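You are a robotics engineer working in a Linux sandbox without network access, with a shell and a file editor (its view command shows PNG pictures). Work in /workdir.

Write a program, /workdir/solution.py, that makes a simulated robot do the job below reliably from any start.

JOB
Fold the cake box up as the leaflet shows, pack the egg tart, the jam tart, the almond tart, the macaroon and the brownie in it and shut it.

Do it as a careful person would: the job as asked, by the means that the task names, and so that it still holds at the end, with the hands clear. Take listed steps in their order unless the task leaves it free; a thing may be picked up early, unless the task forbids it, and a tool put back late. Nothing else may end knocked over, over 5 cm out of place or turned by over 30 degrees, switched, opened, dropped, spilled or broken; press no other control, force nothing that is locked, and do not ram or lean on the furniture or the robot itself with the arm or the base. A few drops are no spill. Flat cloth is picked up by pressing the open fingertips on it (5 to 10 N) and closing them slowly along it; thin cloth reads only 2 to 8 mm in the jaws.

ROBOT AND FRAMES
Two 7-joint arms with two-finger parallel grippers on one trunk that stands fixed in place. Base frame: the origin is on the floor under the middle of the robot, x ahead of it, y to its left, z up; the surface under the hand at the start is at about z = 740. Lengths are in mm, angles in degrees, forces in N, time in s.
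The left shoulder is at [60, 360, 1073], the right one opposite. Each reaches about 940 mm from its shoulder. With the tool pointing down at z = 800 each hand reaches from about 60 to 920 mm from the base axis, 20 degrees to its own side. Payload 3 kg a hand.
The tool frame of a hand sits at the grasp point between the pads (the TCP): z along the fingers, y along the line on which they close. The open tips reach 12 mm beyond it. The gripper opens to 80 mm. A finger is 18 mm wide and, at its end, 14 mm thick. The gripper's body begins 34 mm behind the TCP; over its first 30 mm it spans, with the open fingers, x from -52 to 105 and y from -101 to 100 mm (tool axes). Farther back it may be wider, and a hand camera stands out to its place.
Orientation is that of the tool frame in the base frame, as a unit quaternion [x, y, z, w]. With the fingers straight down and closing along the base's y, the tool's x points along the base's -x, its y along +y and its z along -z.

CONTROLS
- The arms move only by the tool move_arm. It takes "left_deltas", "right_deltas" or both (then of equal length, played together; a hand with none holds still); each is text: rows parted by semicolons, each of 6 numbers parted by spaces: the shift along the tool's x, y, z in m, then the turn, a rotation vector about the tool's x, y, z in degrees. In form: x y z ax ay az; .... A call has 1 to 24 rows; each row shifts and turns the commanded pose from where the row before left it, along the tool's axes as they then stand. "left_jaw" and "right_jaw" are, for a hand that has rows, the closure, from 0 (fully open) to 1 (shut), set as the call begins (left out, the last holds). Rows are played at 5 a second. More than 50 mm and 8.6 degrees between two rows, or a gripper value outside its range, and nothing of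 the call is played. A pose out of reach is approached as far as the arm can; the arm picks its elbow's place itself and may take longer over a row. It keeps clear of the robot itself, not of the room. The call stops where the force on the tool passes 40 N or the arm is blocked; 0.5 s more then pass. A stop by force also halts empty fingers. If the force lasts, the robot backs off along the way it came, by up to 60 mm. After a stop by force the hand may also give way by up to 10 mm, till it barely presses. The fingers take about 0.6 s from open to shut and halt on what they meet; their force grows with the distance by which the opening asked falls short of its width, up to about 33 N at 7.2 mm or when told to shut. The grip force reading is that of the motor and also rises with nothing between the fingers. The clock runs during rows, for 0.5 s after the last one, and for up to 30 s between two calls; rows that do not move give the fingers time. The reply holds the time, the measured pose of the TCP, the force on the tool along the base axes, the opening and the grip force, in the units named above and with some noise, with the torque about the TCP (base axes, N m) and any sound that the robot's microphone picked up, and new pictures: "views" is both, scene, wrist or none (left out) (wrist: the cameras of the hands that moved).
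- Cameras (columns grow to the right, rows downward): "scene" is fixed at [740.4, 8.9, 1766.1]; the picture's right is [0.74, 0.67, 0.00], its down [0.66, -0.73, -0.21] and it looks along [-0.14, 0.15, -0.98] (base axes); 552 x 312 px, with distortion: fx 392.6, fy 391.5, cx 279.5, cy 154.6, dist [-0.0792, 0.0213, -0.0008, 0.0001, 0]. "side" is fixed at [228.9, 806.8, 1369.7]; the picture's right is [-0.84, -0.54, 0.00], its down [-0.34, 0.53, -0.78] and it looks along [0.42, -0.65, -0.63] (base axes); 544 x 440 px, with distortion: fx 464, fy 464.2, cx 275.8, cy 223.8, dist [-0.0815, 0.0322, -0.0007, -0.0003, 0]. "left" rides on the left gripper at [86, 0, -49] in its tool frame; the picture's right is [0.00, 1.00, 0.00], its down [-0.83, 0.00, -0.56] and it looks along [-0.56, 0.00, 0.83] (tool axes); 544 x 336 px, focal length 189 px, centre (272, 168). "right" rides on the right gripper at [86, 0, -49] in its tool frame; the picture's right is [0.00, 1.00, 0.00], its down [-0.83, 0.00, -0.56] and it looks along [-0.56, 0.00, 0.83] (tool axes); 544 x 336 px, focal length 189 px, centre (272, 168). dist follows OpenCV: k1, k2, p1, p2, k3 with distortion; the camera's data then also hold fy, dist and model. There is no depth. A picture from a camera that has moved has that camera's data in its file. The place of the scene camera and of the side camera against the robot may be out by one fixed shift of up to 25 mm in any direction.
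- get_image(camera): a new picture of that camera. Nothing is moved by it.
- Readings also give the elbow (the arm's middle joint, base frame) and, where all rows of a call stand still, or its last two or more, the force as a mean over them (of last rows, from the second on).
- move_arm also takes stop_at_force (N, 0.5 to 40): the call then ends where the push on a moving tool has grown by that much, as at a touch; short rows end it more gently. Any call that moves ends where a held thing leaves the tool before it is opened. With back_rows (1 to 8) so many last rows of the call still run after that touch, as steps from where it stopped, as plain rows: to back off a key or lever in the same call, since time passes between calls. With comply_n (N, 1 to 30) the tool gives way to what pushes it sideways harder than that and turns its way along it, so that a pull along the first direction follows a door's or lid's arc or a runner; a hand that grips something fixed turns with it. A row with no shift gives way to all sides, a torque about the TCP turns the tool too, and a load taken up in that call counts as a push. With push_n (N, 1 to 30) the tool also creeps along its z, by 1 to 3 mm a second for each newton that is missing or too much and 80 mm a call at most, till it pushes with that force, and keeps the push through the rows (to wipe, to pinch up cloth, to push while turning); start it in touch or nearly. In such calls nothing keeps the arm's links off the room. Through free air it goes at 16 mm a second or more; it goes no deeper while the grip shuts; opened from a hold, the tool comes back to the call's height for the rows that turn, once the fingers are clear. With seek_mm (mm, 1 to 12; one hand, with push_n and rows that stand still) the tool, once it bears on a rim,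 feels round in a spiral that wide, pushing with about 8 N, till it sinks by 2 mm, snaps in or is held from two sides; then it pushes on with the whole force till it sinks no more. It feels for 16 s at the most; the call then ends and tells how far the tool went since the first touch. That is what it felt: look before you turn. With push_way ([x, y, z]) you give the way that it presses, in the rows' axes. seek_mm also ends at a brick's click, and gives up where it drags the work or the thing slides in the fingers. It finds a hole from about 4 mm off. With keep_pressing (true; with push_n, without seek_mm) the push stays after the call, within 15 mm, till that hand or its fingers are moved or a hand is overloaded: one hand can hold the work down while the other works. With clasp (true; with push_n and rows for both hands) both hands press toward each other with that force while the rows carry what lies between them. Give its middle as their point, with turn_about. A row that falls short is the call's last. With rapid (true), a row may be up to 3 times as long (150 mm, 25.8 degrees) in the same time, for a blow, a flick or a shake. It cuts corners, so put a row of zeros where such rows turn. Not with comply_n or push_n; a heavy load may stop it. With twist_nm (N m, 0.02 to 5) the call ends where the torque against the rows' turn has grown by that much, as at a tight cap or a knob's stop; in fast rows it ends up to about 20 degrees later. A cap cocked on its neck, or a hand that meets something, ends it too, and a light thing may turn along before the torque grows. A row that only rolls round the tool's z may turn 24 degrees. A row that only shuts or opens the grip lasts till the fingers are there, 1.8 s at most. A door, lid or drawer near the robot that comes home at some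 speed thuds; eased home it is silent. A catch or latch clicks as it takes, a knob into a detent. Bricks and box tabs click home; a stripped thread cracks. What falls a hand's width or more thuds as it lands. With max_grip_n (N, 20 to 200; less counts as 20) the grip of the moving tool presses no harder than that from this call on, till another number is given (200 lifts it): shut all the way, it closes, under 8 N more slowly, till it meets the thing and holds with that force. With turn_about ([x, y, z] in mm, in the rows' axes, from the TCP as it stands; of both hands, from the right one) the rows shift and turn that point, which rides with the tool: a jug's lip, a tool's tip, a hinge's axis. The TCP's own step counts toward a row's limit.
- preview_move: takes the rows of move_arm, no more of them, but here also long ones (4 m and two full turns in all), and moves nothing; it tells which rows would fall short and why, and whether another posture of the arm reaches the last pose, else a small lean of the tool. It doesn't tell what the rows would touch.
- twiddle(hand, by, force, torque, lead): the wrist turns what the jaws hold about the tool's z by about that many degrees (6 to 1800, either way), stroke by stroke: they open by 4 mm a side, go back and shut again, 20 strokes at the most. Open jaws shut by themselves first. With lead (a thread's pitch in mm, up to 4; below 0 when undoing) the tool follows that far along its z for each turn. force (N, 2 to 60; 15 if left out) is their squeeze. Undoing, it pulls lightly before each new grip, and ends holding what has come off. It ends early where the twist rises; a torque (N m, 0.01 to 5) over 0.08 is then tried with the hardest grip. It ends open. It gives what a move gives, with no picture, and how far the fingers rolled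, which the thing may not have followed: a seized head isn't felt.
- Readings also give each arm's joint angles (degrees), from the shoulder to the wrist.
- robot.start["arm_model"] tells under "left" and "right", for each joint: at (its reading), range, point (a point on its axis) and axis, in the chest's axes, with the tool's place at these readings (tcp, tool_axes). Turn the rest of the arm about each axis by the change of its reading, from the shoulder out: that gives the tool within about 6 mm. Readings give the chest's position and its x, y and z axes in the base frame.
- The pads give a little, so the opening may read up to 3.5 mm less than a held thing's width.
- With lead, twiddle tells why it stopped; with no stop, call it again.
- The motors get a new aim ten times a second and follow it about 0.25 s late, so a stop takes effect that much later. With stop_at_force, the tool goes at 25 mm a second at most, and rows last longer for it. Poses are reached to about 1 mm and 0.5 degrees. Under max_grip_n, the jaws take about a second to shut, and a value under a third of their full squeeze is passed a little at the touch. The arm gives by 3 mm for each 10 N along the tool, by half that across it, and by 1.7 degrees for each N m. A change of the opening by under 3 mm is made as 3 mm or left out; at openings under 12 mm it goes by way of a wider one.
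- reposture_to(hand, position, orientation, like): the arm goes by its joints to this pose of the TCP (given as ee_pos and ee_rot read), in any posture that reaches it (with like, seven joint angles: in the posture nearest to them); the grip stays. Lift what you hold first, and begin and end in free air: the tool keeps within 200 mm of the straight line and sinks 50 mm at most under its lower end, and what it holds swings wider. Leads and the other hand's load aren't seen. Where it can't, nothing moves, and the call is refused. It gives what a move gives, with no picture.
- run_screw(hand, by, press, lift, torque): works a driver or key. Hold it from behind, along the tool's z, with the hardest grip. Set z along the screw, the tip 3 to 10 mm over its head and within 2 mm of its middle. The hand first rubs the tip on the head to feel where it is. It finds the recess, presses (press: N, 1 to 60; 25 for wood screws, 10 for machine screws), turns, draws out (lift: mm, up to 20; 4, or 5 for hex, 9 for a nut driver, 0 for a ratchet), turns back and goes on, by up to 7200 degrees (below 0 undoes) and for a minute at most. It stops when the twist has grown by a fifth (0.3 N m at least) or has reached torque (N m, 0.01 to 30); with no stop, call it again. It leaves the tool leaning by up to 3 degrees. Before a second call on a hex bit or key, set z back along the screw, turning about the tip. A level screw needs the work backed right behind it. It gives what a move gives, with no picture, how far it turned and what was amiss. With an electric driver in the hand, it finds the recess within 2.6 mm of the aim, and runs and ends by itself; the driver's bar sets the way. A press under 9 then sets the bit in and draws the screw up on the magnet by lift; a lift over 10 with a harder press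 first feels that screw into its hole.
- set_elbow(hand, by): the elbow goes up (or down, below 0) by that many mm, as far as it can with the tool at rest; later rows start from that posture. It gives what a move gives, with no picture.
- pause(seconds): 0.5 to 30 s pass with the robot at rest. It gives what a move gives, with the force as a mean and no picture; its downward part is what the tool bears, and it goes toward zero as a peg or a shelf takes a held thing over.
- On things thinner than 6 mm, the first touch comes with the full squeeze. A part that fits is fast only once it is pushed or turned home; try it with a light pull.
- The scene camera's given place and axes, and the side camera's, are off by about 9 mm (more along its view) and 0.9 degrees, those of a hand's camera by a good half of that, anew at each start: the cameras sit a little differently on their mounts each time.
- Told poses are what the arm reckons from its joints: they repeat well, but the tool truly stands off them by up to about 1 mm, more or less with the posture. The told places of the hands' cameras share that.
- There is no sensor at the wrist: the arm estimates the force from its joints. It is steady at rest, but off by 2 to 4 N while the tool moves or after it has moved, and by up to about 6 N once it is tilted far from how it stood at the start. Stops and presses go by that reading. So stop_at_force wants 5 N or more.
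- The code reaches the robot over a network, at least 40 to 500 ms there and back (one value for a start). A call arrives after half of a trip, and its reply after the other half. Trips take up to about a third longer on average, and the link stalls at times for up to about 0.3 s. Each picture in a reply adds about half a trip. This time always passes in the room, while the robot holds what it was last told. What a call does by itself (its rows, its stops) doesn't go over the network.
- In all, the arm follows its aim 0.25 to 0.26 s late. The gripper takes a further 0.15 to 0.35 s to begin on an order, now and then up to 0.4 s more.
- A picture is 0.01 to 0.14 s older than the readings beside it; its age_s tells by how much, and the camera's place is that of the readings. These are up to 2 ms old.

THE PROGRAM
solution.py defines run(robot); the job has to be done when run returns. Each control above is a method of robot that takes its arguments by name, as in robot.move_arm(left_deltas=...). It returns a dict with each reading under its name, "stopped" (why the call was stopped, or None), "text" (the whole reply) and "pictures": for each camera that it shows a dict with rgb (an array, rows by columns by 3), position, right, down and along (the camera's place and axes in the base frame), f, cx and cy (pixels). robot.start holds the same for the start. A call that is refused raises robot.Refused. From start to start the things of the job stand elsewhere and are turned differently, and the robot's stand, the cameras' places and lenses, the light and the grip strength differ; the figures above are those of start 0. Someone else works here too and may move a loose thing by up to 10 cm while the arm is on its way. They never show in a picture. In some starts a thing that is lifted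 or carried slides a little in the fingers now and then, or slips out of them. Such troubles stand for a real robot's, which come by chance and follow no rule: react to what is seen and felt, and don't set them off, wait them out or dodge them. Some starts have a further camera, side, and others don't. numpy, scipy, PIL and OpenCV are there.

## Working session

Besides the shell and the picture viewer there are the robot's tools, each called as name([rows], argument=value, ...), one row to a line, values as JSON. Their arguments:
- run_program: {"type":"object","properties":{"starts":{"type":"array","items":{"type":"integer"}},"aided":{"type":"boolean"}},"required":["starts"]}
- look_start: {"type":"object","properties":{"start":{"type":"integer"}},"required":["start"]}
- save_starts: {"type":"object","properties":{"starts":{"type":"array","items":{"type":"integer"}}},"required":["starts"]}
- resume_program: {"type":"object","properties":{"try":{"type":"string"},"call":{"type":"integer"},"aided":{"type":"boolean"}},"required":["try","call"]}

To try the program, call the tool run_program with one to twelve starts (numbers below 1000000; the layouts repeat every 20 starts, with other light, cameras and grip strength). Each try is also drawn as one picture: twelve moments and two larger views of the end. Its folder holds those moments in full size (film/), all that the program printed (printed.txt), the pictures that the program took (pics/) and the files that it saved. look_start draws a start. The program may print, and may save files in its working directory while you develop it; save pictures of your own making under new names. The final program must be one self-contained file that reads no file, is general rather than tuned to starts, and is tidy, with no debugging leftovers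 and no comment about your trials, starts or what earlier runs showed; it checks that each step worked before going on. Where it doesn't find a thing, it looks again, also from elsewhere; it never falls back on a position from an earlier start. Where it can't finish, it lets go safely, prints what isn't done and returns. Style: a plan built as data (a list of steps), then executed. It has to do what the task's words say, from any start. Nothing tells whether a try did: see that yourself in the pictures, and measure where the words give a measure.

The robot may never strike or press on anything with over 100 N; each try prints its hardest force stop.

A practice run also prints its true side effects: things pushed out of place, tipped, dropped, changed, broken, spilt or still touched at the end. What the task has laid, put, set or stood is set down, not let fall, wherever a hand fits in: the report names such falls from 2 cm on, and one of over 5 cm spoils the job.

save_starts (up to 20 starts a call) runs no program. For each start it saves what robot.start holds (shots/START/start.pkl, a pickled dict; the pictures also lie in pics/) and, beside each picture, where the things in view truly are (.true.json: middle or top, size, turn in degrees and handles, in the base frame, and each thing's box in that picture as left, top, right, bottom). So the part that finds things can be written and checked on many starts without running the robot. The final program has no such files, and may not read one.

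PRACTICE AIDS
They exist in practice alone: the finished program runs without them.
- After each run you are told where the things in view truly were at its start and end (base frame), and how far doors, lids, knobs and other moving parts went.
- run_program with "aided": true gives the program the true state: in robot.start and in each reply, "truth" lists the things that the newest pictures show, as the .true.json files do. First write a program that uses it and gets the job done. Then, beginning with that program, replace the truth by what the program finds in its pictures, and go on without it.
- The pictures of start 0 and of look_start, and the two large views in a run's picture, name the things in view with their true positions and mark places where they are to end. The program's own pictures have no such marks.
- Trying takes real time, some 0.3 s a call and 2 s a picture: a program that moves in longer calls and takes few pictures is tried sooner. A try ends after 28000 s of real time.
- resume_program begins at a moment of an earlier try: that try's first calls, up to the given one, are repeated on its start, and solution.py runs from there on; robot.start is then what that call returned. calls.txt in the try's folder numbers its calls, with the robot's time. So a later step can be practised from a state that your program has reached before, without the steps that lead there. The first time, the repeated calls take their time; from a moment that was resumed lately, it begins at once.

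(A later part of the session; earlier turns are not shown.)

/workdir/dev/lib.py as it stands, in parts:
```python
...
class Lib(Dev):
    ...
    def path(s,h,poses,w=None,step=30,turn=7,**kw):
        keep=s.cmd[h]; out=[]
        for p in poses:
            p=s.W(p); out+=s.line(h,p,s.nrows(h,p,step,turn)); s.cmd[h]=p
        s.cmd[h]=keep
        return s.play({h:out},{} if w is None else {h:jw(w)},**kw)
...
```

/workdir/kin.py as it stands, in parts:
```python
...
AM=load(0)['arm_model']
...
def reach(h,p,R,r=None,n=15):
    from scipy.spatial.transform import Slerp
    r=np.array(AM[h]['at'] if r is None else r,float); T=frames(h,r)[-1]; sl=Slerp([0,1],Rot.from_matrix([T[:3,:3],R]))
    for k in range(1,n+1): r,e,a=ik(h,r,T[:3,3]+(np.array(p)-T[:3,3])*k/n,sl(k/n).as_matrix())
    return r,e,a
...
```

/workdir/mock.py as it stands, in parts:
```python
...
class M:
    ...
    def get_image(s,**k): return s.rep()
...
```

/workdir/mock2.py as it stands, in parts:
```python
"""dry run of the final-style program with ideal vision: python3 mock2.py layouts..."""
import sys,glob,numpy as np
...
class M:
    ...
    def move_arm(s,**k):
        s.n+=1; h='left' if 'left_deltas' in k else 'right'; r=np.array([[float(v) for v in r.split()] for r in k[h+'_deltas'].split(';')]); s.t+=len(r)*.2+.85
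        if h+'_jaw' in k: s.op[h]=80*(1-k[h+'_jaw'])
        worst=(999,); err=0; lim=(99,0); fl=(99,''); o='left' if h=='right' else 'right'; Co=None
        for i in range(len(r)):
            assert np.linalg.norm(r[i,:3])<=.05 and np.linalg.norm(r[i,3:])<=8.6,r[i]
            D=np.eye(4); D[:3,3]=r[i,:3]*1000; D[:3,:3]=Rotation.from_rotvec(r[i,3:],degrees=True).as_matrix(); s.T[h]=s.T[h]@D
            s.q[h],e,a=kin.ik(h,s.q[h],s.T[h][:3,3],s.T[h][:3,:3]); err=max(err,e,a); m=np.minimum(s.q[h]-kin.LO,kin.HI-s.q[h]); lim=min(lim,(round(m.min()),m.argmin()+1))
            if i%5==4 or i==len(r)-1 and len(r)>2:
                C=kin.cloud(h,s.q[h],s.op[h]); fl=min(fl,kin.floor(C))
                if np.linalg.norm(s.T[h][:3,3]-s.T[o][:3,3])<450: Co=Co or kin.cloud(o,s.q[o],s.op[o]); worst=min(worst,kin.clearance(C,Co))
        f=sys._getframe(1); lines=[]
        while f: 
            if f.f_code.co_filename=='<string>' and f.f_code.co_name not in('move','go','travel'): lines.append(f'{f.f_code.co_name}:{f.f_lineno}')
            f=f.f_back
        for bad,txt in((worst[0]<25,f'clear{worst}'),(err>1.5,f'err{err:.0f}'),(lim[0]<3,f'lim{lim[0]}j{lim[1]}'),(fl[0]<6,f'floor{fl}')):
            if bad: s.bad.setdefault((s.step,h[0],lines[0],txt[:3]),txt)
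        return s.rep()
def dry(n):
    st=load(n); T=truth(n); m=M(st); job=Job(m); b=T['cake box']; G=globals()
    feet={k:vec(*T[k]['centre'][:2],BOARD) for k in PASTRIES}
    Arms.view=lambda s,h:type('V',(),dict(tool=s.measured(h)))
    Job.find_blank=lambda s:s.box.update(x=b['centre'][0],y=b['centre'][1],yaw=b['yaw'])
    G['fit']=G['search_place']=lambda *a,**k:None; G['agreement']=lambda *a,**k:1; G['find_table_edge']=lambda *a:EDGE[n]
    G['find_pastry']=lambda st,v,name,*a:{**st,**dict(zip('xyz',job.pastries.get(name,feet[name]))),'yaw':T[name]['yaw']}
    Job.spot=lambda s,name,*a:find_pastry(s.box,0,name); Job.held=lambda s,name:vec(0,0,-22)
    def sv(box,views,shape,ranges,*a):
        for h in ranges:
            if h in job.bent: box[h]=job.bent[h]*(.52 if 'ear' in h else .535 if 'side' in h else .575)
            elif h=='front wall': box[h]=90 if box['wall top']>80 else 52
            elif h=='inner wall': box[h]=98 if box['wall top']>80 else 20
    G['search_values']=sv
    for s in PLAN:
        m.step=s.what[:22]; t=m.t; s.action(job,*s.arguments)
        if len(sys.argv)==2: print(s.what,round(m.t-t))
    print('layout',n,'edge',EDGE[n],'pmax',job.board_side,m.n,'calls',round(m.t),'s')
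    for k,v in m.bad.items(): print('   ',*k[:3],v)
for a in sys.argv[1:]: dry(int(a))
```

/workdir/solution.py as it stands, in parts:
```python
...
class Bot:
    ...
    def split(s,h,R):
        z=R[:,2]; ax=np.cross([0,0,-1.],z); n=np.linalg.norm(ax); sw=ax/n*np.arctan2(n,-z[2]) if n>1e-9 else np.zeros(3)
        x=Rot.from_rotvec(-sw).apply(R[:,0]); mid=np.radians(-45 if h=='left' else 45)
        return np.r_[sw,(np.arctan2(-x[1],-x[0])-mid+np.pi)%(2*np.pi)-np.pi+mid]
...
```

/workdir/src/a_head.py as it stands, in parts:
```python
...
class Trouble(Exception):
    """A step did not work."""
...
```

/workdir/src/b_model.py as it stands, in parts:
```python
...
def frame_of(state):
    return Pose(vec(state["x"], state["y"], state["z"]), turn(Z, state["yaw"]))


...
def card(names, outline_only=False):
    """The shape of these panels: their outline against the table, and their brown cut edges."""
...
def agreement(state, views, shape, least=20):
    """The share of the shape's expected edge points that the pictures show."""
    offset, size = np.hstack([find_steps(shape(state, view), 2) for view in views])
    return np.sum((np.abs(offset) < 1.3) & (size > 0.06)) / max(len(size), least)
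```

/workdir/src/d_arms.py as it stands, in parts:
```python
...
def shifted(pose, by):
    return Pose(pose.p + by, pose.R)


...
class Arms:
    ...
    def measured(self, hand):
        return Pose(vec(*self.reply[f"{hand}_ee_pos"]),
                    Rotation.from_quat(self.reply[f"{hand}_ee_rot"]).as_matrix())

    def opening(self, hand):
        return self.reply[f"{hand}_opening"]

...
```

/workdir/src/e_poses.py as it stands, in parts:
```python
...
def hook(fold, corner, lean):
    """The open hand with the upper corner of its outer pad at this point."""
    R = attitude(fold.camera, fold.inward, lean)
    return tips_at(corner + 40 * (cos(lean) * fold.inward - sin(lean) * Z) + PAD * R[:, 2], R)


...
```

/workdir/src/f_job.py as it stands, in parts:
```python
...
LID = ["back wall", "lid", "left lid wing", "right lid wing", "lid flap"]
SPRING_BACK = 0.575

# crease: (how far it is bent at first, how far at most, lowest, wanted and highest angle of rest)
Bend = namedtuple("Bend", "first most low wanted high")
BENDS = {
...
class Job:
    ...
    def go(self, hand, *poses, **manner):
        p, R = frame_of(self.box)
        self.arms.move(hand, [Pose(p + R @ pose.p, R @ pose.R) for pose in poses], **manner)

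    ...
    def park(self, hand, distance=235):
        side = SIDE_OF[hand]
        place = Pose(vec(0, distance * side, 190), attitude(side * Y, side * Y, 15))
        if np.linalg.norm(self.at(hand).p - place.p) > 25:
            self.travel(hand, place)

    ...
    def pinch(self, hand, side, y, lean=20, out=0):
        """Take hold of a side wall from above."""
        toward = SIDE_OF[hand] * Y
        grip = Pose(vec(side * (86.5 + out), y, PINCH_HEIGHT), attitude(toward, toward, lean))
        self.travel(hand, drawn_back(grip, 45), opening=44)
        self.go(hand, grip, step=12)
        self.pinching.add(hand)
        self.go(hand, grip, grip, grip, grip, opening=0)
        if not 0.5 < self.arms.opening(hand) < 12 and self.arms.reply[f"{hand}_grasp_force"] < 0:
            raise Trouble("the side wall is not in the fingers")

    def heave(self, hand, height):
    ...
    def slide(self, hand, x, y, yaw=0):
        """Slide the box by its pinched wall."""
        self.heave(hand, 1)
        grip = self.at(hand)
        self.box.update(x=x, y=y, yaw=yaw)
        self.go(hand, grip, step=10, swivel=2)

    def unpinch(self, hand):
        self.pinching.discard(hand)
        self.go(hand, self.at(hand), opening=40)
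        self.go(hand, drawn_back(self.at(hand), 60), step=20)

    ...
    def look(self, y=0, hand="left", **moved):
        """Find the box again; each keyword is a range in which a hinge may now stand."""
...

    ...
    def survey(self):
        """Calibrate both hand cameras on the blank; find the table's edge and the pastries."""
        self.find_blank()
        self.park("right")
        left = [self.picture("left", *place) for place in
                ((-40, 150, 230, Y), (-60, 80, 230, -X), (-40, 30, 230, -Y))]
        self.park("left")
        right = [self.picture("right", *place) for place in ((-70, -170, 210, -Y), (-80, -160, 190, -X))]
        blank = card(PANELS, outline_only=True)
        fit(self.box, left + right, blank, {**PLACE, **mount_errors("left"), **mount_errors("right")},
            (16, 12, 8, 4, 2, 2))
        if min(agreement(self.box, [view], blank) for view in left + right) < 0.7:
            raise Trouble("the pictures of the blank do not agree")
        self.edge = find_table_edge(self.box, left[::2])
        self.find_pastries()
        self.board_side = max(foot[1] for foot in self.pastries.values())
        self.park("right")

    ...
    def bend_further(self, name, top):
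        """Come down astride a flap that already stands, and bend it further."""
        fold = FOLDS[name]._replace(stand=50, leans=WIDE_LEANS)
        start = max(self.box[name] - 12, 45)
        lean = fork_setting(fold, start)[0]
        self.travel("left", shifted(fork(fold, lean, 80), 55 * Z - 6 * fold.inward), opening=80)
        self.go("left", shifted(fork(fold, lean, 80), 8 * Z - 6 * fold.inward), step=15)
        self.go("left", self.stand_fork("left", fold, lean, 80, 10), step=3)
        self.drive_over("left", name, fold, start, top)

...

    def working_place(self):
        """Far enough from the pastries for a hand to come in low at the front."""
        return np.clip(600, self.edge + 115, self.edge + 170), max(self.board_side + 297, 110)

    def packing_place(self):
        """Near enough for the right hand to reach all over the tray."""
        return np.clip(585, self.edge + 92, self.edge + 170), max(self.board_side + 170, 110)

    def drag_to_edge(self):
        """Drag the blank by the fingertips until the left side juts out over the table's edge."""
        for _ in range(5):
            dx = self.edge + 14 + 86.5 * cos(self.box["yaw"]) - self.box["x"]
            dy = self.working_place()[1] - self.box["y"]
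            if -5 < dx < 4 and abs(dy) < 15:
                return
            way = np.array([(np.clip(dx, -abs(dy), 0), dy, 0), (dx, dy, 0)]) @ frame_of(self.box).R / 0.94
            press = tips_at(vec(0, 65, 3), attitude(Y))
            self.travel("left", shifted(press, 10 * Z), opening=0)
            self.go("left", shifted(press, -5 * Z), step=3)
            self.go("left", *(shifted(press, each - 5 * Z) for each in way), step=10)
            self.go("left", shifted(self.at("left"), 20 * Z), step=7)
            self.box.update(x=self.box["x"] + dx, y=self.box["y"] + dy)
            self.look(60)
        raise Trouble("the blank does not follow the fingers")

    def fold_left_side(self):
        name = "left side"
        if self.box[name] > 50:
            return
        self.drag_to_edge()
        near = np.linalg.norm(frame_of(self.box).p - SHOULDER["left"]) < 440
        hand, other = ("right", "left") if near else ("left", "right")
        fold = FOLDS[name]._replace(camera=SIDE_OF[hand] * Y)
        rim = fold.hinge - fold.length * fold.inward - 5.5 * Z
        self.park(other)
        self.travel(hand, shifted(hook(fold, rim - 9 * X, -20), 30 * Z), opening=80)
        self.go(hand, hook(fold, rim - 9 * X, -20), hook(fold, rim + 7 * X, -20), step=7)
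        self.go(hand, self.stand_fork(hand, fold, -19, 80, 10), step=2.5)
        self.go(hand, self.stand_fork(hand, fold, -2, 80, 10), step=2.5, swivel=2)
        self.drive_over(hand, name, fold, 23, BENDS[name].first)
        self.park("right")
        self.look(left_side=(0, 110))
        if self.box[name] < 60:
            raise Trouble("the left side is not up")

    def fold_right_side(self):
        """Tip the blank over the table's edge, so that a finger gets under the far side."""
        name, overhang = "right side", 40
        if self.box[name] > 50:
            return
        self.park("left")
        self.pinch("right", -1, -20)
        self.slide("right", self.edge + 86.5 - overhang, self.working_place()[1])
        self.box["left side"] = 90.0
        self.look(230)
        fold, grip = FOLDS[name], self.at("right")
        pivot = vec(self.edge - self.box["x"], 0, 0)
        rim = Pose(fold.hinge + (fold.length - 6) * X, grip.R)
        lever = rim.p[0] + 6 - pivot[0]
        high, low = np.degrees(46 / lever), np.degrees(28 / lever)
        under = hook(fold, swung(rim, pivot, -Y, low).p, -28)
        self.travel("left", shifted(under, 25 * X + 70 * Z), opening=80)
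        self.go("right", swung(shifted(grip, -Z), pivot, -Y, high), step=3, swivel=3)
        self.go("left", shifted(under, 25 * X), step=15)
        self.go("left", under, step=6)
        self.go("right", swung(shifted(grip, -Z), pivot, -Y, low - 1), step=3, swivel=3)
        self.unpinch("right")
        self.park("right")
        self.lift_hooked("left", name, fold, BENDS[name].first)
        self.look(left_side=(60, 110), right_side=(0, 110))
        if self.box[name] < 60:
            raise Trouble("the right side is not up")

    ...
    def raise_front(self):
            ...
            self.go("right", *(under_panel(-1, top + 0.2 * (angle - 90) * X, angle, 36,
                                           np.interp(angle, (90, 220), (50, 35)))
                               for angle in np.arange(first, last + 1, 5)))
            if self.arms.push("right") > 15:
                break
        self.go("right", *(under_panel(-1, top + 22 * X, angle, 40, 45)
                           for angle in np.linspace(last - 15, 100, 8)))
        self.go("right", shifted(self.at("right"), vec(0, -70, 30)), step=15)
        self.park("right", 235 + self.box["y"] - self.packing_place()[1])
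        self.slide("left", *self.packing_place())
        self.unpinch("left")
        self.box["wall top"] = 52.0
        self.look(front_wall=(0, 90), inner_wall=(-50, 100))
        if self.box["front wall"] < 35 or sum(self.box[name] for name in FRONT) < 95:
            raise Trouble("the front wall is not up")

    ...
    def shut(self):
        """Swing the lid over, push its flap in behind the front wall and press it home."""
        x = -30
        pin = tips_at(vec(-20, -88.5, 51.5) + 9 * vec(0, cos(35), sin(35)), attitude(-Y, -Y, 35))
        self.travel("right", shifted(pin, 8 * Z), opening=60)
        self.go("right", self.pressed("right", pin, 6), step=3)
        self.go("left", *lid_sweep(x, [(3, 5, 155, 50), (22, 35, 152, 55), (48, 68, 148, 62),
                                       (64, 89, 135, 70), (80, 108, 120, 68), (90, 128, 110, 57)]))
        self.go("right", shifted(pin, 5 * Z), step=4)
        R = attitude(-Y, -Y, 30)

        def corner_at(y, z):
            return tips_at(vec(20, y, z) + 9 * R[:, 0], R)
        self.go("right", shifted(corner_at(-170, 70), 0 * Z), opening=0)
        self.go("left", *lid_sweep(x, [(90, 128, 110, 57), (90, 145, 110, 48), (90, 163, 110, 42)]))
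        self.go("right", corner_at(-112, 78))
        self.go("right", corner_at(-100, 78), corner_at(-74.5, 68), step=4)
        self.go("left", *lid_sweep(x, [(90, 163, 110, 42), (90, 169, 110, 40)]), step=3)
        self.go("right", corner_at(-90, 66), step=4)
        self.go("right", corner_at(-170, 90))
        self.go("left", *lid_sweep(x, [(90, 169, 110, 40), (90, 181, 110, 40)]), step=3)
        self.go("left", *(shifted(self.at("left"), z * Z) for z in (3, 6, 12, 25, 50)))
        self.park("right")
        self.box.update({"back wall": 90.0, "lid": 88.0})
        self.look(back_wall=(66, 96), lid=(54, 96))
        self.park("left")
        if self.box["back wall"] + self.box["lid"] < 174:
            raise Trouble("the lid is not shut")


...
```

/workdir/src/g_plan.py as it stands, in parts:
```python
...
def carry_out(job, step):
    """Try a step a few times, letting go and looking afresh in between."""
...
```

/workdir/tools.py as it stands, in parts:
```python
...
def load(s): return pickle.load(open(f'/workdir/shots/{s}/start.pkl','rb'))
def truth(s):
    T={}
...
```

```bash
cd /workdir && cat > tmp/lay.py <<'E'
import sys; sys.path.insert(0,'/workdir')
from tools import *
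EDGE=dict(zip(range(20),[391,441,341,391,441,391,391,494,391,494,494,494,341,341,391,391,441,391,494,391]))
for n in range(20):
    T=truth(n); b=T['cake box']
    P=[T[k]['centre'] for k in T if 'tart' in k or k in('macaroon','brownie')]
    P=np.array(P)
    oth={k:[round(v) for v in T[k]['centre'][:2]]+[round(T[k].get('yaw',0))]+[round(v) for v in T[k]['size'][:2]] for k in T if not('tart' in k or k in('macaroon','brownie','cake box'))}
    print(n,EDGE[n],'box',np.round(b['centre'][:2]),round(b['yaw']),'px',P[:,0].min().round(),P[:,0].max().round(),'py',P[:,1].min().round(),P[:,1].max().round(),oth)
E
python3 tmp/lay.py; cat mk; sed -n 1,60p dev/base0.py; ls runs | tail -5; ls runs/044_start37 | head
```

```text
#!/bin/bash
cd /workdir; cat dev/base0.py dev/lib.py dev/$1.py > solution.py; python3 mock.py ${2:-590} ${3:-90} 2>&1 | tail -${4:-12}
import numpy as np, cv2, json, pickle
from scipy.spatial.transform import Rotation as Rot, Slerp
np.set_printoptions(precision=1,suppress=True,linewidth=200)
def unit(v): v=np.array(v,float); return v/np.linalg.norm(v)
def axes(z,x):
    z=unit(z); x=np.array(x,float); x=unit(x-z*(x@z)); return np.stack([x,np.cross(z,x),z],1)
class Bot:
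    def __init__(s,robot):
        s.r=robot; s.last=robot.start; s.cmd={}; s.sync('left'); s.sync('right')
    def meas(s,h): return np.array(s.last[h+'_ee_pos'],float), Rot.from_quat(s.last[h+'_ee_rot']).as_matrix()
    def sync(s,h): s.cmd[h]=s.meas(h)
    def split(s,h,R):
        z=R[:,2]; ax=np.cross([0,0,-1.],z); n=np.linalg.norm(ax); sw=ax/n*np.arctan2(n,-z[2]) if n>1e-9 else np.zeros(3)
        x=Rot.from_rotvec(-sw).apply(R[:,0]); mid=np.radians(-45 if h=='left' else 45)
        return np.r_[sw,(np.arctan2(-x[1],-x[0])-mid+np.pi)%(2*np.pi)-np.pi+mid]
    def line(s,h,b,n):
        a=s.cmd[h]; u,v=s.split(h,a[1]),s.split(h,b[1]); out=[]
        for k in range(1,n+1):
            w=u+(v-u)*k/n
            out.append((a[0]+(b[0]-a[0])*k/n,(Rot.from_rotvec(w[:3])*Rot.from_rotvec([0,0,w[3]])).as_matrix()@np.diag([-1.,1,-1])))
        return out
    def nrows(s,h,b,step,turn):
        a=s.cmd[h]
        return max(1,int(np.ceil(max(np.linalg.norm(b[0]-a[0])/step,np.degrees(np.linalg.norm(s.split(h,a[1])-s.split(h,b[1])))/turn)-1e-6)))
    def rows(s,h,poses):
        a=s.cmd[h]; out=[]
        for b in poses:
            d=a[1].T@(b[0]-a[0])/1000; w=Rot.from_matrix(a[1].T@b[1]).as_rotvec(degrees=True)
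            out.append(' '.join(f'{v:.6f}' for v in [*d,*w])); a=b
        return '; '.join(out)
    def play(s,paths,jaw={},**kw):
        n=len(next(iter(paths.values())))
        for i in range(0,n,24):
            args=dict(kw)
            if i+24<n: args.pop('views',None)
            for h,p in paths.items():
                args[h+'_deltas']=s.rows(h,p[i:i+24])
                if h in jaw: args[h+'_jaw']=jaw[h]
            s.last=s.r.move_arm(**args)
            for h,p in paths.items(): s.cmd[h]=p[i:i+24][-1]
            for l in s.last['text'].split('\n'):
                if not l.startswith(('clock','left_','right_','chest','left joints allow','right joints allow','stops so far','stopped in')): print('NOTE',l[:300],s.last['left_joint angles'],s.last['right_joint angles'])
            if 'out of reach' in s.last['text']:
                for h in paths: s.sync(h)
                break
            if s.last['stopped']:
                print('STOP',s.last['stopped'][:90])
                for h in paths: s.sync(h)
                break
        return s.last
    def go(s,step=40,turn=7,jaw={},left=None,right=None,**kw):
        tg={h:(np.array(t[0],float),t[1]) for h,t in (('left',left),('right',right)) if t is not None}
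        n=max(s.nrows(h,t,step,turn) for h,t in tg.items())
        return s.play({h:s.line(h,t,n) for h,t in tg.items()},jaw,**kw)
SH={'left side':'LS','right side':'RS','left front ear':'LF','right front ear':'RF','left back ear':'LB','right back ear':'RB','front wall':'FW','wall top':'WT','inner wall':'IW','back wall':'BW','lid':'LID','left lid wing':'LW','right lid wing':'RW','lid flap':'FL'}
class Dev(Bot):
    def __init__(s,robot):
        super().__init__(robot); s.show=('left',); s.T={}; s.take(robot.start); s.take(robot.get_image(camera='side')); s.frame()
    def take(s,r):
        seen={t['name']:t for t in r.get('truth',[])}; s.T.update(seen); return seen
042_start17
042_start3
043_start3
044_start13
044_start37
calls.txt
film
film.png
log.txt
pics
printed.txt
solution.pyTraceback (most recent call last):
  File "/workdir/tmp/lay.py", line 8, in <module>
    oth={k:[round(v) for v in T[k]['centre'][:2]]+[round(T[k].get('yaw',0))]+[round(v) for v in T[k]['size'][:2]] for k in T if not('tart' in k or k in('macaroon','brownie','cake box'))}
                              ~~~~^^^^^^^^^^
KeyError: 'centre'
```

View /workdir/start0/pics/000_side.png

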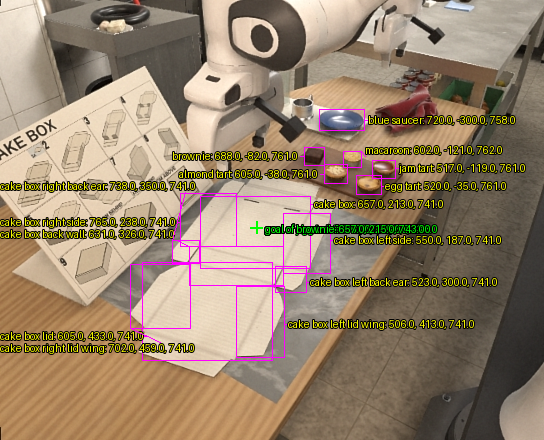

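```bash
cd /workdir && cat > tmp/lay.py <<'E'
import sys; sys.path.insert(0,'/workdir')
from tools import *
EDGE=dict(zip(range(20),[391,441,341,391,441,391,391,494,391,494,494,494,341,341,391,391,441,391,494,391]))
for n in range(20):
    T=truth(n); b=T['cake box']
    P=[T[k]['centre'] for k in T if 'tart' in k or k in('macaroon','brownie')]
    P=np.array(P)
    oth={k:[round(v) for v in T[k].get('centre',T[k].get('top',[0,0]))[:2]] for k in T if not('tart' in k or k in('macaroon','brownie') or 'cake box' in k)}
    print(n,EDGE[n],'box',np.round(b['centre'][:2]),round(b['yaw']),'px',P[:,0].min().round(),P[:,0].max().round(),'py',P[:,1].min().round(),P[:,1].max().round(),oth)
E
python3 tmp/lay.py; sed -n 60,100p dev/base0.py; python3 -c "
from tools import *
T=truth(0); print(T['cake box']); print(T['cake box lid']); print([k for k in T])"
```

```text
0 391 box [657. 213.] 13 px 517.0 688.0 py -121.0 -35.0 {'blue saucer': [720, -300]}
1 441 box [657. 222.] -12 px 562.0 736.0 py -118.0 -26.0 {'brown pastry board': [651, -76], 'blue saucer': [770, -300]}
2 341 box [520. 210.] -7 px 497.0 668.0 py -123.0 -38.0 {'blue saucer': [670, -300]}
3 391 box [626. 154.] 6 px 515.0 685.0 py -172.0 -88.0 {'blue saucer': [720, -350], 'red napkin': [568, -527], 'brown pastry board': [600, -130]}
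4 441 box [695. 115.] 24 px 569.0 743.0 py -219.0 -125.0 {'brown pastry board': [658, -177]}
5 391 box [649. 260.] -9 px 565.0 735.0 py -72.0 12.0 {'blue saucer': [770, -250], 'brown pastry board': [650, -30], 'red napkin': [618, -427]}
6 391 box [656. 215.] 21 px 477.0 651.0 py -139.0 -44.0 {'brown pastry board': [567, -97], 'blue saucer': [720, -300]}
7 494 box [730. 172.] -18 px 607.0 780.0 py -167.0 -78.0 {'brown pastry board': [695, -125]}
8 391 box [580.  60.] -18 px 499.0 669.0 py -271.0 -185.0 {'brown pastry board': [584, -229]}
9 494 box [663. 216.] -3 px 609.0 782.0 py -122.0 -33.0 {'brown pastry board': [697, -74]}
10 494 box [660.  58.] 0 px 615.0 785.0 py -272.0 -188.0 {'brown pastry board': [700, -230], 'red napkin': [668, -627]}
11 494 box [726. 272.] -3 px 615.0 785.0 py -72.0 12.0 {'brown pastry board': [700, -30], 'red napkin': [668, -427]}
12 341 box [612. 265.] 15 px 413.0 584.0 py -102.0 -14.0 {'blue saucer': [670, -250], 'glass holder': [790, -247], 'brown pastry board': [498, -60], 'white serving board': [765, -250], 'tall coffee glass': [885, -270]}
13 341 box [622. 159.] 3 px 463.0 635.0 py -165.0 -76.0 {'blue saucer': [670, -350], 'red napkin': [518, -527]}
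14 391 box [598.  71.] 8 px 601.0 775.0 py -263.0 -170.0 {'brown pastry board': [685, -221]}
15 391 box [637. 223.] -2 px 547.0 718.0 py -116.0 -30.0 {}
16 441 box [696. 121.] -14 px 565.0 735.0 py -222.0 -138.0 {'brown pastry board': [650, -180], 'blue saucer': [770, -400]}
17 391 box [558. 112.] -12 px 503.0 675.0 py -221.0 -133.0 {'brown pastry board': [590, -179]}
18 494 box [716. 162.] 7 px 578.0 751.0 py -213.0 -123.0 {'red napkin': [668, -527], 'brown pastry board': [663, -171], 'blue saucer': [820, -350]}
19 391 box [644.  59.] 0 px 523.0 694.0 py -272.0 -186.0 {'red napkin': [568, -627]}
        seen={t['name']:t for t in r.get('truth',[])}; s.T.update(seen); return seen
    def frame(s):
        t=s.T['cake box']; s.c=np.array([*t['centre'][:2],740.]); s.yaw=t['yaw']; s.B=Rot.from_euler('z',s.yaw,degrees=True).as_matrix()
    def P(s,p,z=(0,0,-1),x=(-1,0,0)): return (s.c+s.B@np.array(p,float), s.B@axes(z,x))
    def st(s,tag,cams=('side',)):
        seen={}
        for c in cams: seen.update(s.take(s.r.get_image(camera=c)))
        b=seen.get('cake box',{})
        print(tag,'|',b.get('centre'),b.get('yaw'),b.get('tilt'),' '.join(f"{SH[n[9:]]}={t['now']:.0f}" for n,t in seen.items() if n[9:] in SH and (abs(t['now'])>0.5)),'|',s.f())
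    def f(s):
        o=''
        for h in s.show:
            p,R=s.meas(h); o+=f" e{s.B.T@(p-s.cmd[h][0])}{s.B.T@Rot.from_matrix(R@s.cmd[h][1].T).as_rotvec(degrees=True)}"; o+=f" {h[0]}{s.B.T@(p-s.c)} F{s.B.T@np.array(s.last[h+'_contact_force'])}"
        return o
def tilt(az,t):
    """tool z and x for a hand leaning toward azimuth az (deg) by t, camera on the upper side"""
    a,t=np.radians(az),np.radians(t); h=np.array([np.cos(a),np.sin(a),0])
    return dict(z=-h*np.sin(t)-np.array([0,0,1])*np.cos(t), x=-h*np.cos(t)+np.array([0,0,1])*np.sin(t))
{'name': 'cake box', 'centre': [657.0, 213.0, 741.0], 'size': [173.0, 183.0, 3.0], 'yaw': 13.0, 'tilt': 0, 'foot_top_z': [740.0, 743.0], 'box': [125, 50, 277, 180]}
{'name': 'cake box lid', 'centre': [605.0, 433.0, 741.0], 'moves': 'turns', 'axis': [0.97, 0.23, 0.0], 'pivot': [625.0, 349.0, 741.0], 'now': 0.0, 'shut_open': [90.0, 0.0], 'box': [287, 4, 434, 154]}
['cake box', 'egg tart', 'cake box inside', 'jam tart', 'almond tart', 'macaroon', 'brownie', 'cake box back wall', 'cake box left back ear', 'blue saucer', 'cake box right back ear', 'cake box lid', 'cake box left side', 'cake box left lid wing', 'cake box right side', 'cake box right lid wing']
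```

```bash
cd /workdir && python3 - <<'E'
import re
f=open('src/f_job.py').read()
def rep(a,b,n=1):
    global f
    assert f.count(a)>=1,a
    f=f.replace(a,b) if n==0 else f.replace(a,b,n)
rep('''        self.go(hand, grip, grip, grip, grip, opening=0)
        if not 0.5 < self.arms.opening(hand) < 12 and self.arms.reply[f"{hand}_grasp_force"] < 0:
            raise Trouble("the side wall is not in the fingers")
''','''        self.go(hand, grip, grip, grip, grip, opening=0)
''')
rep('''    def working_place(self):
        """Far enough from the pastries for a hand to come in low at the front."""
        return np.clip(600, self.edge + 115, self.edge + 170), max(self.board_side + 297, 110)

    def packing_place(self):
        """Near enough for the right hand to reach all over the tray."""
        return np.clip(585, self.edge + 92, self.edge + 170), max(self.board_side + 170, 110)
''','''    def place(self, gap):
        """The x, y and yaw of the box this far from the pastries, within reach of both arms."""
        y = max(self.board_side + gap, 110)
        x = np.clip(640 - 0.4 * y, self.edge + 100, self.edge + 170)
        stretch = np.linalg.norm((vec(x, y, TABLE) - SHOULDER["right"]))
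        return x, y, -np.clip((stretch - 750) / 4, 0, 24)
''')
rep('dy = self.working_place()[1] - self.box["y"]','dy = self.place(BLANK_GAP)[1] - self.box["y"]')
rep('self.working_place()[1])\n        self.box["left side"]','self.place(BLANK_GAP)[1])\n        self.box["left side"]')
rep('''        self.park("right")
        self.pinch("left", -1, 70, out=3)
        self.slide("left", *self.working_place())
        self.unpinch("left")
        self.look()
        if np.linalg.norm(frame_of(self.box).p[:2] - self.working_place()) > 15:
''','''        place = self.place(WORK_GAP)
        self.park("left")
        self.pinch("right", -1, -20, out=3)
        self.slide("right", *place)
        self.unpinch("right")
        self.park("right")
        self.look()
        if np.linalg.norm(frame_of(self.box).p[:2] - place[:2]) > 15:
''')
rep('''self.park("right", 235 + self.box["y"] - self.packing_place()[1])
        self.slide("left", *self.packing_place())''','''self.park("right", 235 + self.box["y"] - self.place(PACK_GAP)[1])
        self.slide("left", *self.place(PACK_GAP))''')
rep('''        fold = FOLDS[name]._replace(camera=SIDE_OF[hand] * Y)
''','''        fold = FOLDS[name]
        if near:
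            fold = fold._replace(hinge=fold.hinge - 55 * Y, camera=-Y)
''')
rep('SPRING_BACK = 0.575\n','''SPRING_BACK = 0.575
# From the box's middle to the nearest pastry: for the flat blank, for a hand at its front, for the tray
BLANK_GAP, WORK_GAP, PACK_GAP = 275, 297, 170
''')
rep('self.go("right", shifted(corner_at(-170, 70), 0 * Z), opening=0)','self.go("right", corner_at(-170, 70), opening=0)')
open('src/f_job.py','w').write(f)

m=open('mock2.py').read()
m=m.replace("err=max(err,e,a);","""
            if max(e,a)>1.5:
                best=min((kin.reach(h,s.T[h][:3,3],s.T[h][:3,:3],np.array(kin.AM[h]['at'])+np.array([-.5*d,0,d,0,0,0,t]),8) for d in(0,-40,40) for t in(0,60)),key=lambda r:max(r[1:]))
                if max(best[1:])<max(e,a): s.bad.setdefault((s.step,h[0],'reposture',''),''); s.q[h],e,a=best
            err=max(err,e,a);""")
m=m.replace("    for k,v in m.bad.items(): print('   ',*k[:3],v)","""    agg={}
    for k,v in m.bad.items():
        if k[3] not in('flo','lim'): agg.setdefault(k[0],[]).append(f'{k[1]} {k[2]} {v}'.replace("'","").replace(', ',','))
    for k,v in agg.items(): print('   ',k,'|','; '.join(v[:4]))""")
open('mock2.py','w').write(m)
E
nproc; (for n in 11 5 12 2 9 10 1 19; do (timeout 550 python3 mock2.py $n 2>&1 | tail -n +23 > tmp/m$n.txt) & done; wait); cat tmp/m{11,5,12,2,9,10,1,19}.txt | cut -c1-220
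```

```text
2
shut the lid 42
layout 11 edge 494 pmax 12.0 429 calls 820 s
shut the lid 42
layout 5 edge 391 pmax 12.0 430 calls 823 s
    fold up the right side | l reposture 
    fold up the front wall | r raise_front:1027 clear(22,l5,l6)
    fold the left lid wing | l reposture 
shut the lid 42
layout 12 edge 341 pmax -14.0 430 calls 824 s
    fold up the right side | l reposture 
    fold up the front wall | r raise_front:1027 clear(15,l5,l6)
    fold the left lid wing | l hook_lid_flap:1115 clear(12,cam,l5); l reposture ; l hook_lid_flap:1118 clear(24,l5,l5)
shut the lid 42
layout 2 edge 341 pmax -38.0 430 calls 821 s
    fold up the right side | l reposture 
    fold up the front wall | r raise_front:1027 clear(19,l5,l6)
    fold the left lid wing | l hook_lid_flap:1115 clear(9,cam,l5); l reposture 
shut the lid 42
layout 9 edge 494 pmax -33.0 429 calls 818 s
    fold the left lid wing | l hook_lid_flap:1115 clear(20,cam,l5); l reposture 
shut the lid 42
layout 10 edge 494 pmax -188.0 429 calls 823 s
    fold the left lid wing | l hook_lid_flap:1115 clear(15,cam,l5); l reposture 
shut the lid 42
layout 1 edge 441 pmax -26.0 429 calls 821 s
    fold up the front wall | r raise_front:1027 clear(19,l5,l6)
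    fold the left lid wing | l hook_lid_flap:1115 clear(19,cam,l5); l reposture 
shut the lid 42
layout 19 edge 391 pmax -186.0 429 calls 826 s
    fold the left lid wing | l hook_lid_flap:1115 clear(11,cam,l5); l reposture 
```

```bash
cd /workdir && cat > dev/hook.py <<'E'


# ================= dev hook =================
import sys, pickle, time, base64
np.set_printoptions(precision=1, suppress=True, linewidth=220)
SH={'left side':'LS','right side':'RS','left front ear':'LF','right front ear':'RF','left back ear':'LB','right back ear':'RB','front wall':'FW','wall top':'WT','inner wall':'IW','back wall':'BW','lid':'LID','left lid wing':'LW','right lid wing':'RW','lid flap':'FL'}
LOG=open('log.txt','w')
def log(*a): print(*a,file=LOG,flush=True)
def where():
    f=sys._getframe(1); out=[]
    while f:
        n=f.f_code.co_name
        if f.f_globals is globals() and n not in('move','go','call','where','run','carry_out','view','lf','settle'): out.append(f'{n}:{f.f_lineno}')
        f=f.f_back
    return '<'.join(out[:3])
class Spy:
    def __init__(s,robot,n=0):
        s.r=robot; s.start=robot.start; s.Refused=robot.Refused; s.n=n; s.job=None; s.T={}; s.seen={}; s.clock=0; s.last=robot.start
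    def __getattr__(s,name):
        def call(**k):
            try: r=getattr(s.r,name)(**k)
            except s.Refused as e:
                log('REFUSED',name,where(),str(e)[:200]); raise
            s.n+=1; s.clock=r.get('clock',s.clock); s.last=r
            if 'truth' in r and r.get('pictures'):
                s.seen={t['name']:t for t in r['truth']}; s.T.update(s.seen)
            if name in('move_arm','set_elbow','reposture_to'):
              for h in('left','right'):
                if h+'_deltas' not in k and k.get('hand')!=h: continue
                p,R=frame_of(s.job.box); q=R.T@(np.array(r[h+'_ee_pos'])-p)
                notes=[l[:160] for l in r['text'].split('\n') if not l.startswith(('clock','left_','right_','chest','left joints allow','right joints allow','stops so far','stopped in'))]
                log(f"  {s.n} t{s.clock:.0f} {h[0]} {where()} n{k.get(h+'_deltas','').count(';')+1} p{q} F{R.T@np.array(r[h+'_contact_force'])} o{r[h+'_opening']:.0f}/{r[h+'_grasp_force']:.0f} q{np.round(r[h+'_joint angles']).astype(int)}",'STOP '+str(r['stopped'])[:80] if r['stopped'] else '',*notes)
            elif name=='get_image': log(f"  {s.n} t{s.clock:.0f} pic {k['camera']} {where()}")
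            return r
        return call
    def truth(s):
        b=s.seen.get('cake box',{})
        return f"{b.get('centre')} {b.get('yaw')} tilt{b.get('tilt')} "+' '.join(f"{SH[n[9:]]}={s.seen[n]['now']:.0f}" for n in sorted(s.seen) if n[9:] in SH and abs(s.seen[n]['now'])>0.5)
    def snap(s,tag,*cams):
        for c in cams or('scene',):
            try: s.get_image(camera=c)
            except s.Refused: continue
            log('SNAP',tag,c,s.truth())
def est(b): return f"[{b['x']:.1f}, {b['y']:.1f}] {b['yaw']:.1f} "+' '.join(f'{SH[h]}={b[h]:.0f}' for h in sorted(HINGES) if abs(b[h])>0.5)
_lf=Job.look_for
def lf(s,*a):
    t=time.process_time()
    try:
        v=_lf(s,*a); log('LOOK est',est(s.box),f'agree {agreement(s.box,[v],card(PANELS),100):.2f} cpu {time.process_time()-t:.1f}'); return v
    finally:
        if s.arms.robot.seen: log('     tru',s.arms.robot.truth())
Job.look_for=lf
_spot=Job.spot
def sp(s,name,*a):
    r=_spot(s,name,*a); t=s.arms.robot.seen.get(name,{})
    log('SPOT',name,r and np.array([r[k] for k in('x','y','z','yaw')]),'tru',t.get('centre'),t.get('yaw'),t.get('tilt')); return r
Job.spot=sp
_held=Job.held
def hd(s,name):
    r=None
    try: r=_held(s,name); return r
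    finally:
        t=s.arms.robot.seen.get(name,{})
        log('HELD',name,r,'tru',t and np.array(t['centre'])-s.arms.measured('right').p,t.get('tilt'))
Job.held=hd
def dump(job): return {**{k:v for k,v in vars(job).items() if k!='arms'},'aim':{h:tuple(p) for h,p in job.arms.aim.items()}}
STATE=None; FIRST=0; LAST=99; CALL=0
def run(robot):
    spy=Spy(robot,CALL); job=spy.job=Job(spy); states={}
    if STATE:
        d=pickle.loads(base64.b64decode(STATE)); job.arms.aim={h:Pose(*p) for h,p in d.pop('aim').items()}; vars(job).update(d)
    for number,step in enumerate(PLAN):
        if number<FIRST: continue
        states[number]=(spy.n,pickle.dumps(dump(job))); pickle.dump(states,open('states.pkl','wb'))
        if number>LAST: break
        log(f'STEP {number} call {spy.n} t{spy.clock:.0f} {step.what}')
        if not carry_out(job,step):
            print('FAILED at step',number,'call',spy.n); return
        if number==0: log('edge',job.edge,'pastries',job.pastries,'est',est(job.box),np.array([job.box[k] for k in MOUNT['left']+MOUNT['right']]))
    if EXPERIMENT: EXPERIMENT(job,spy)
    print('done, calls',spy.n)
EXPERIMENT=None
E
cat > build <<'E'
#!/usr/bin/env python3
"""build [final] | [last=N] [from=runs/DIR:STEP] [exp=name]"""
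import sys,glob,pickle,base64
src=''.join(open(f).read() for f in sorted(glob.glob('/workdir/src/[a-g]_*.py')))
o=dict(a.split('=') for a in sys.argv[1:] if '=' in a)
if 'final' not in sys.argv:
    src+=open('/workdir/dev/hook.py').read()
    if 'last' in o: src+=f"LAST={o['last']}\n"
    if 'from' in o:
        d,s=o['from'].split(':'); n,st=pickle.load(open(f'/workdir/runs/{d}/states.pkl','rb'))[int(s)]
        src+=f"STATE={base64.b64encode(st)!r}; FIRST={s}; CALL={n}\n"; print('resume',d,'call',n)
    if 'exp' in o: src+=open(f"/workdir/dev/{o['exp']}.py").read()
compile(src,'solution.py','exec'); open('/workdir/solution.py','w').write(src)
E
chmod +x build; ./build
```

```text
(no output)
```

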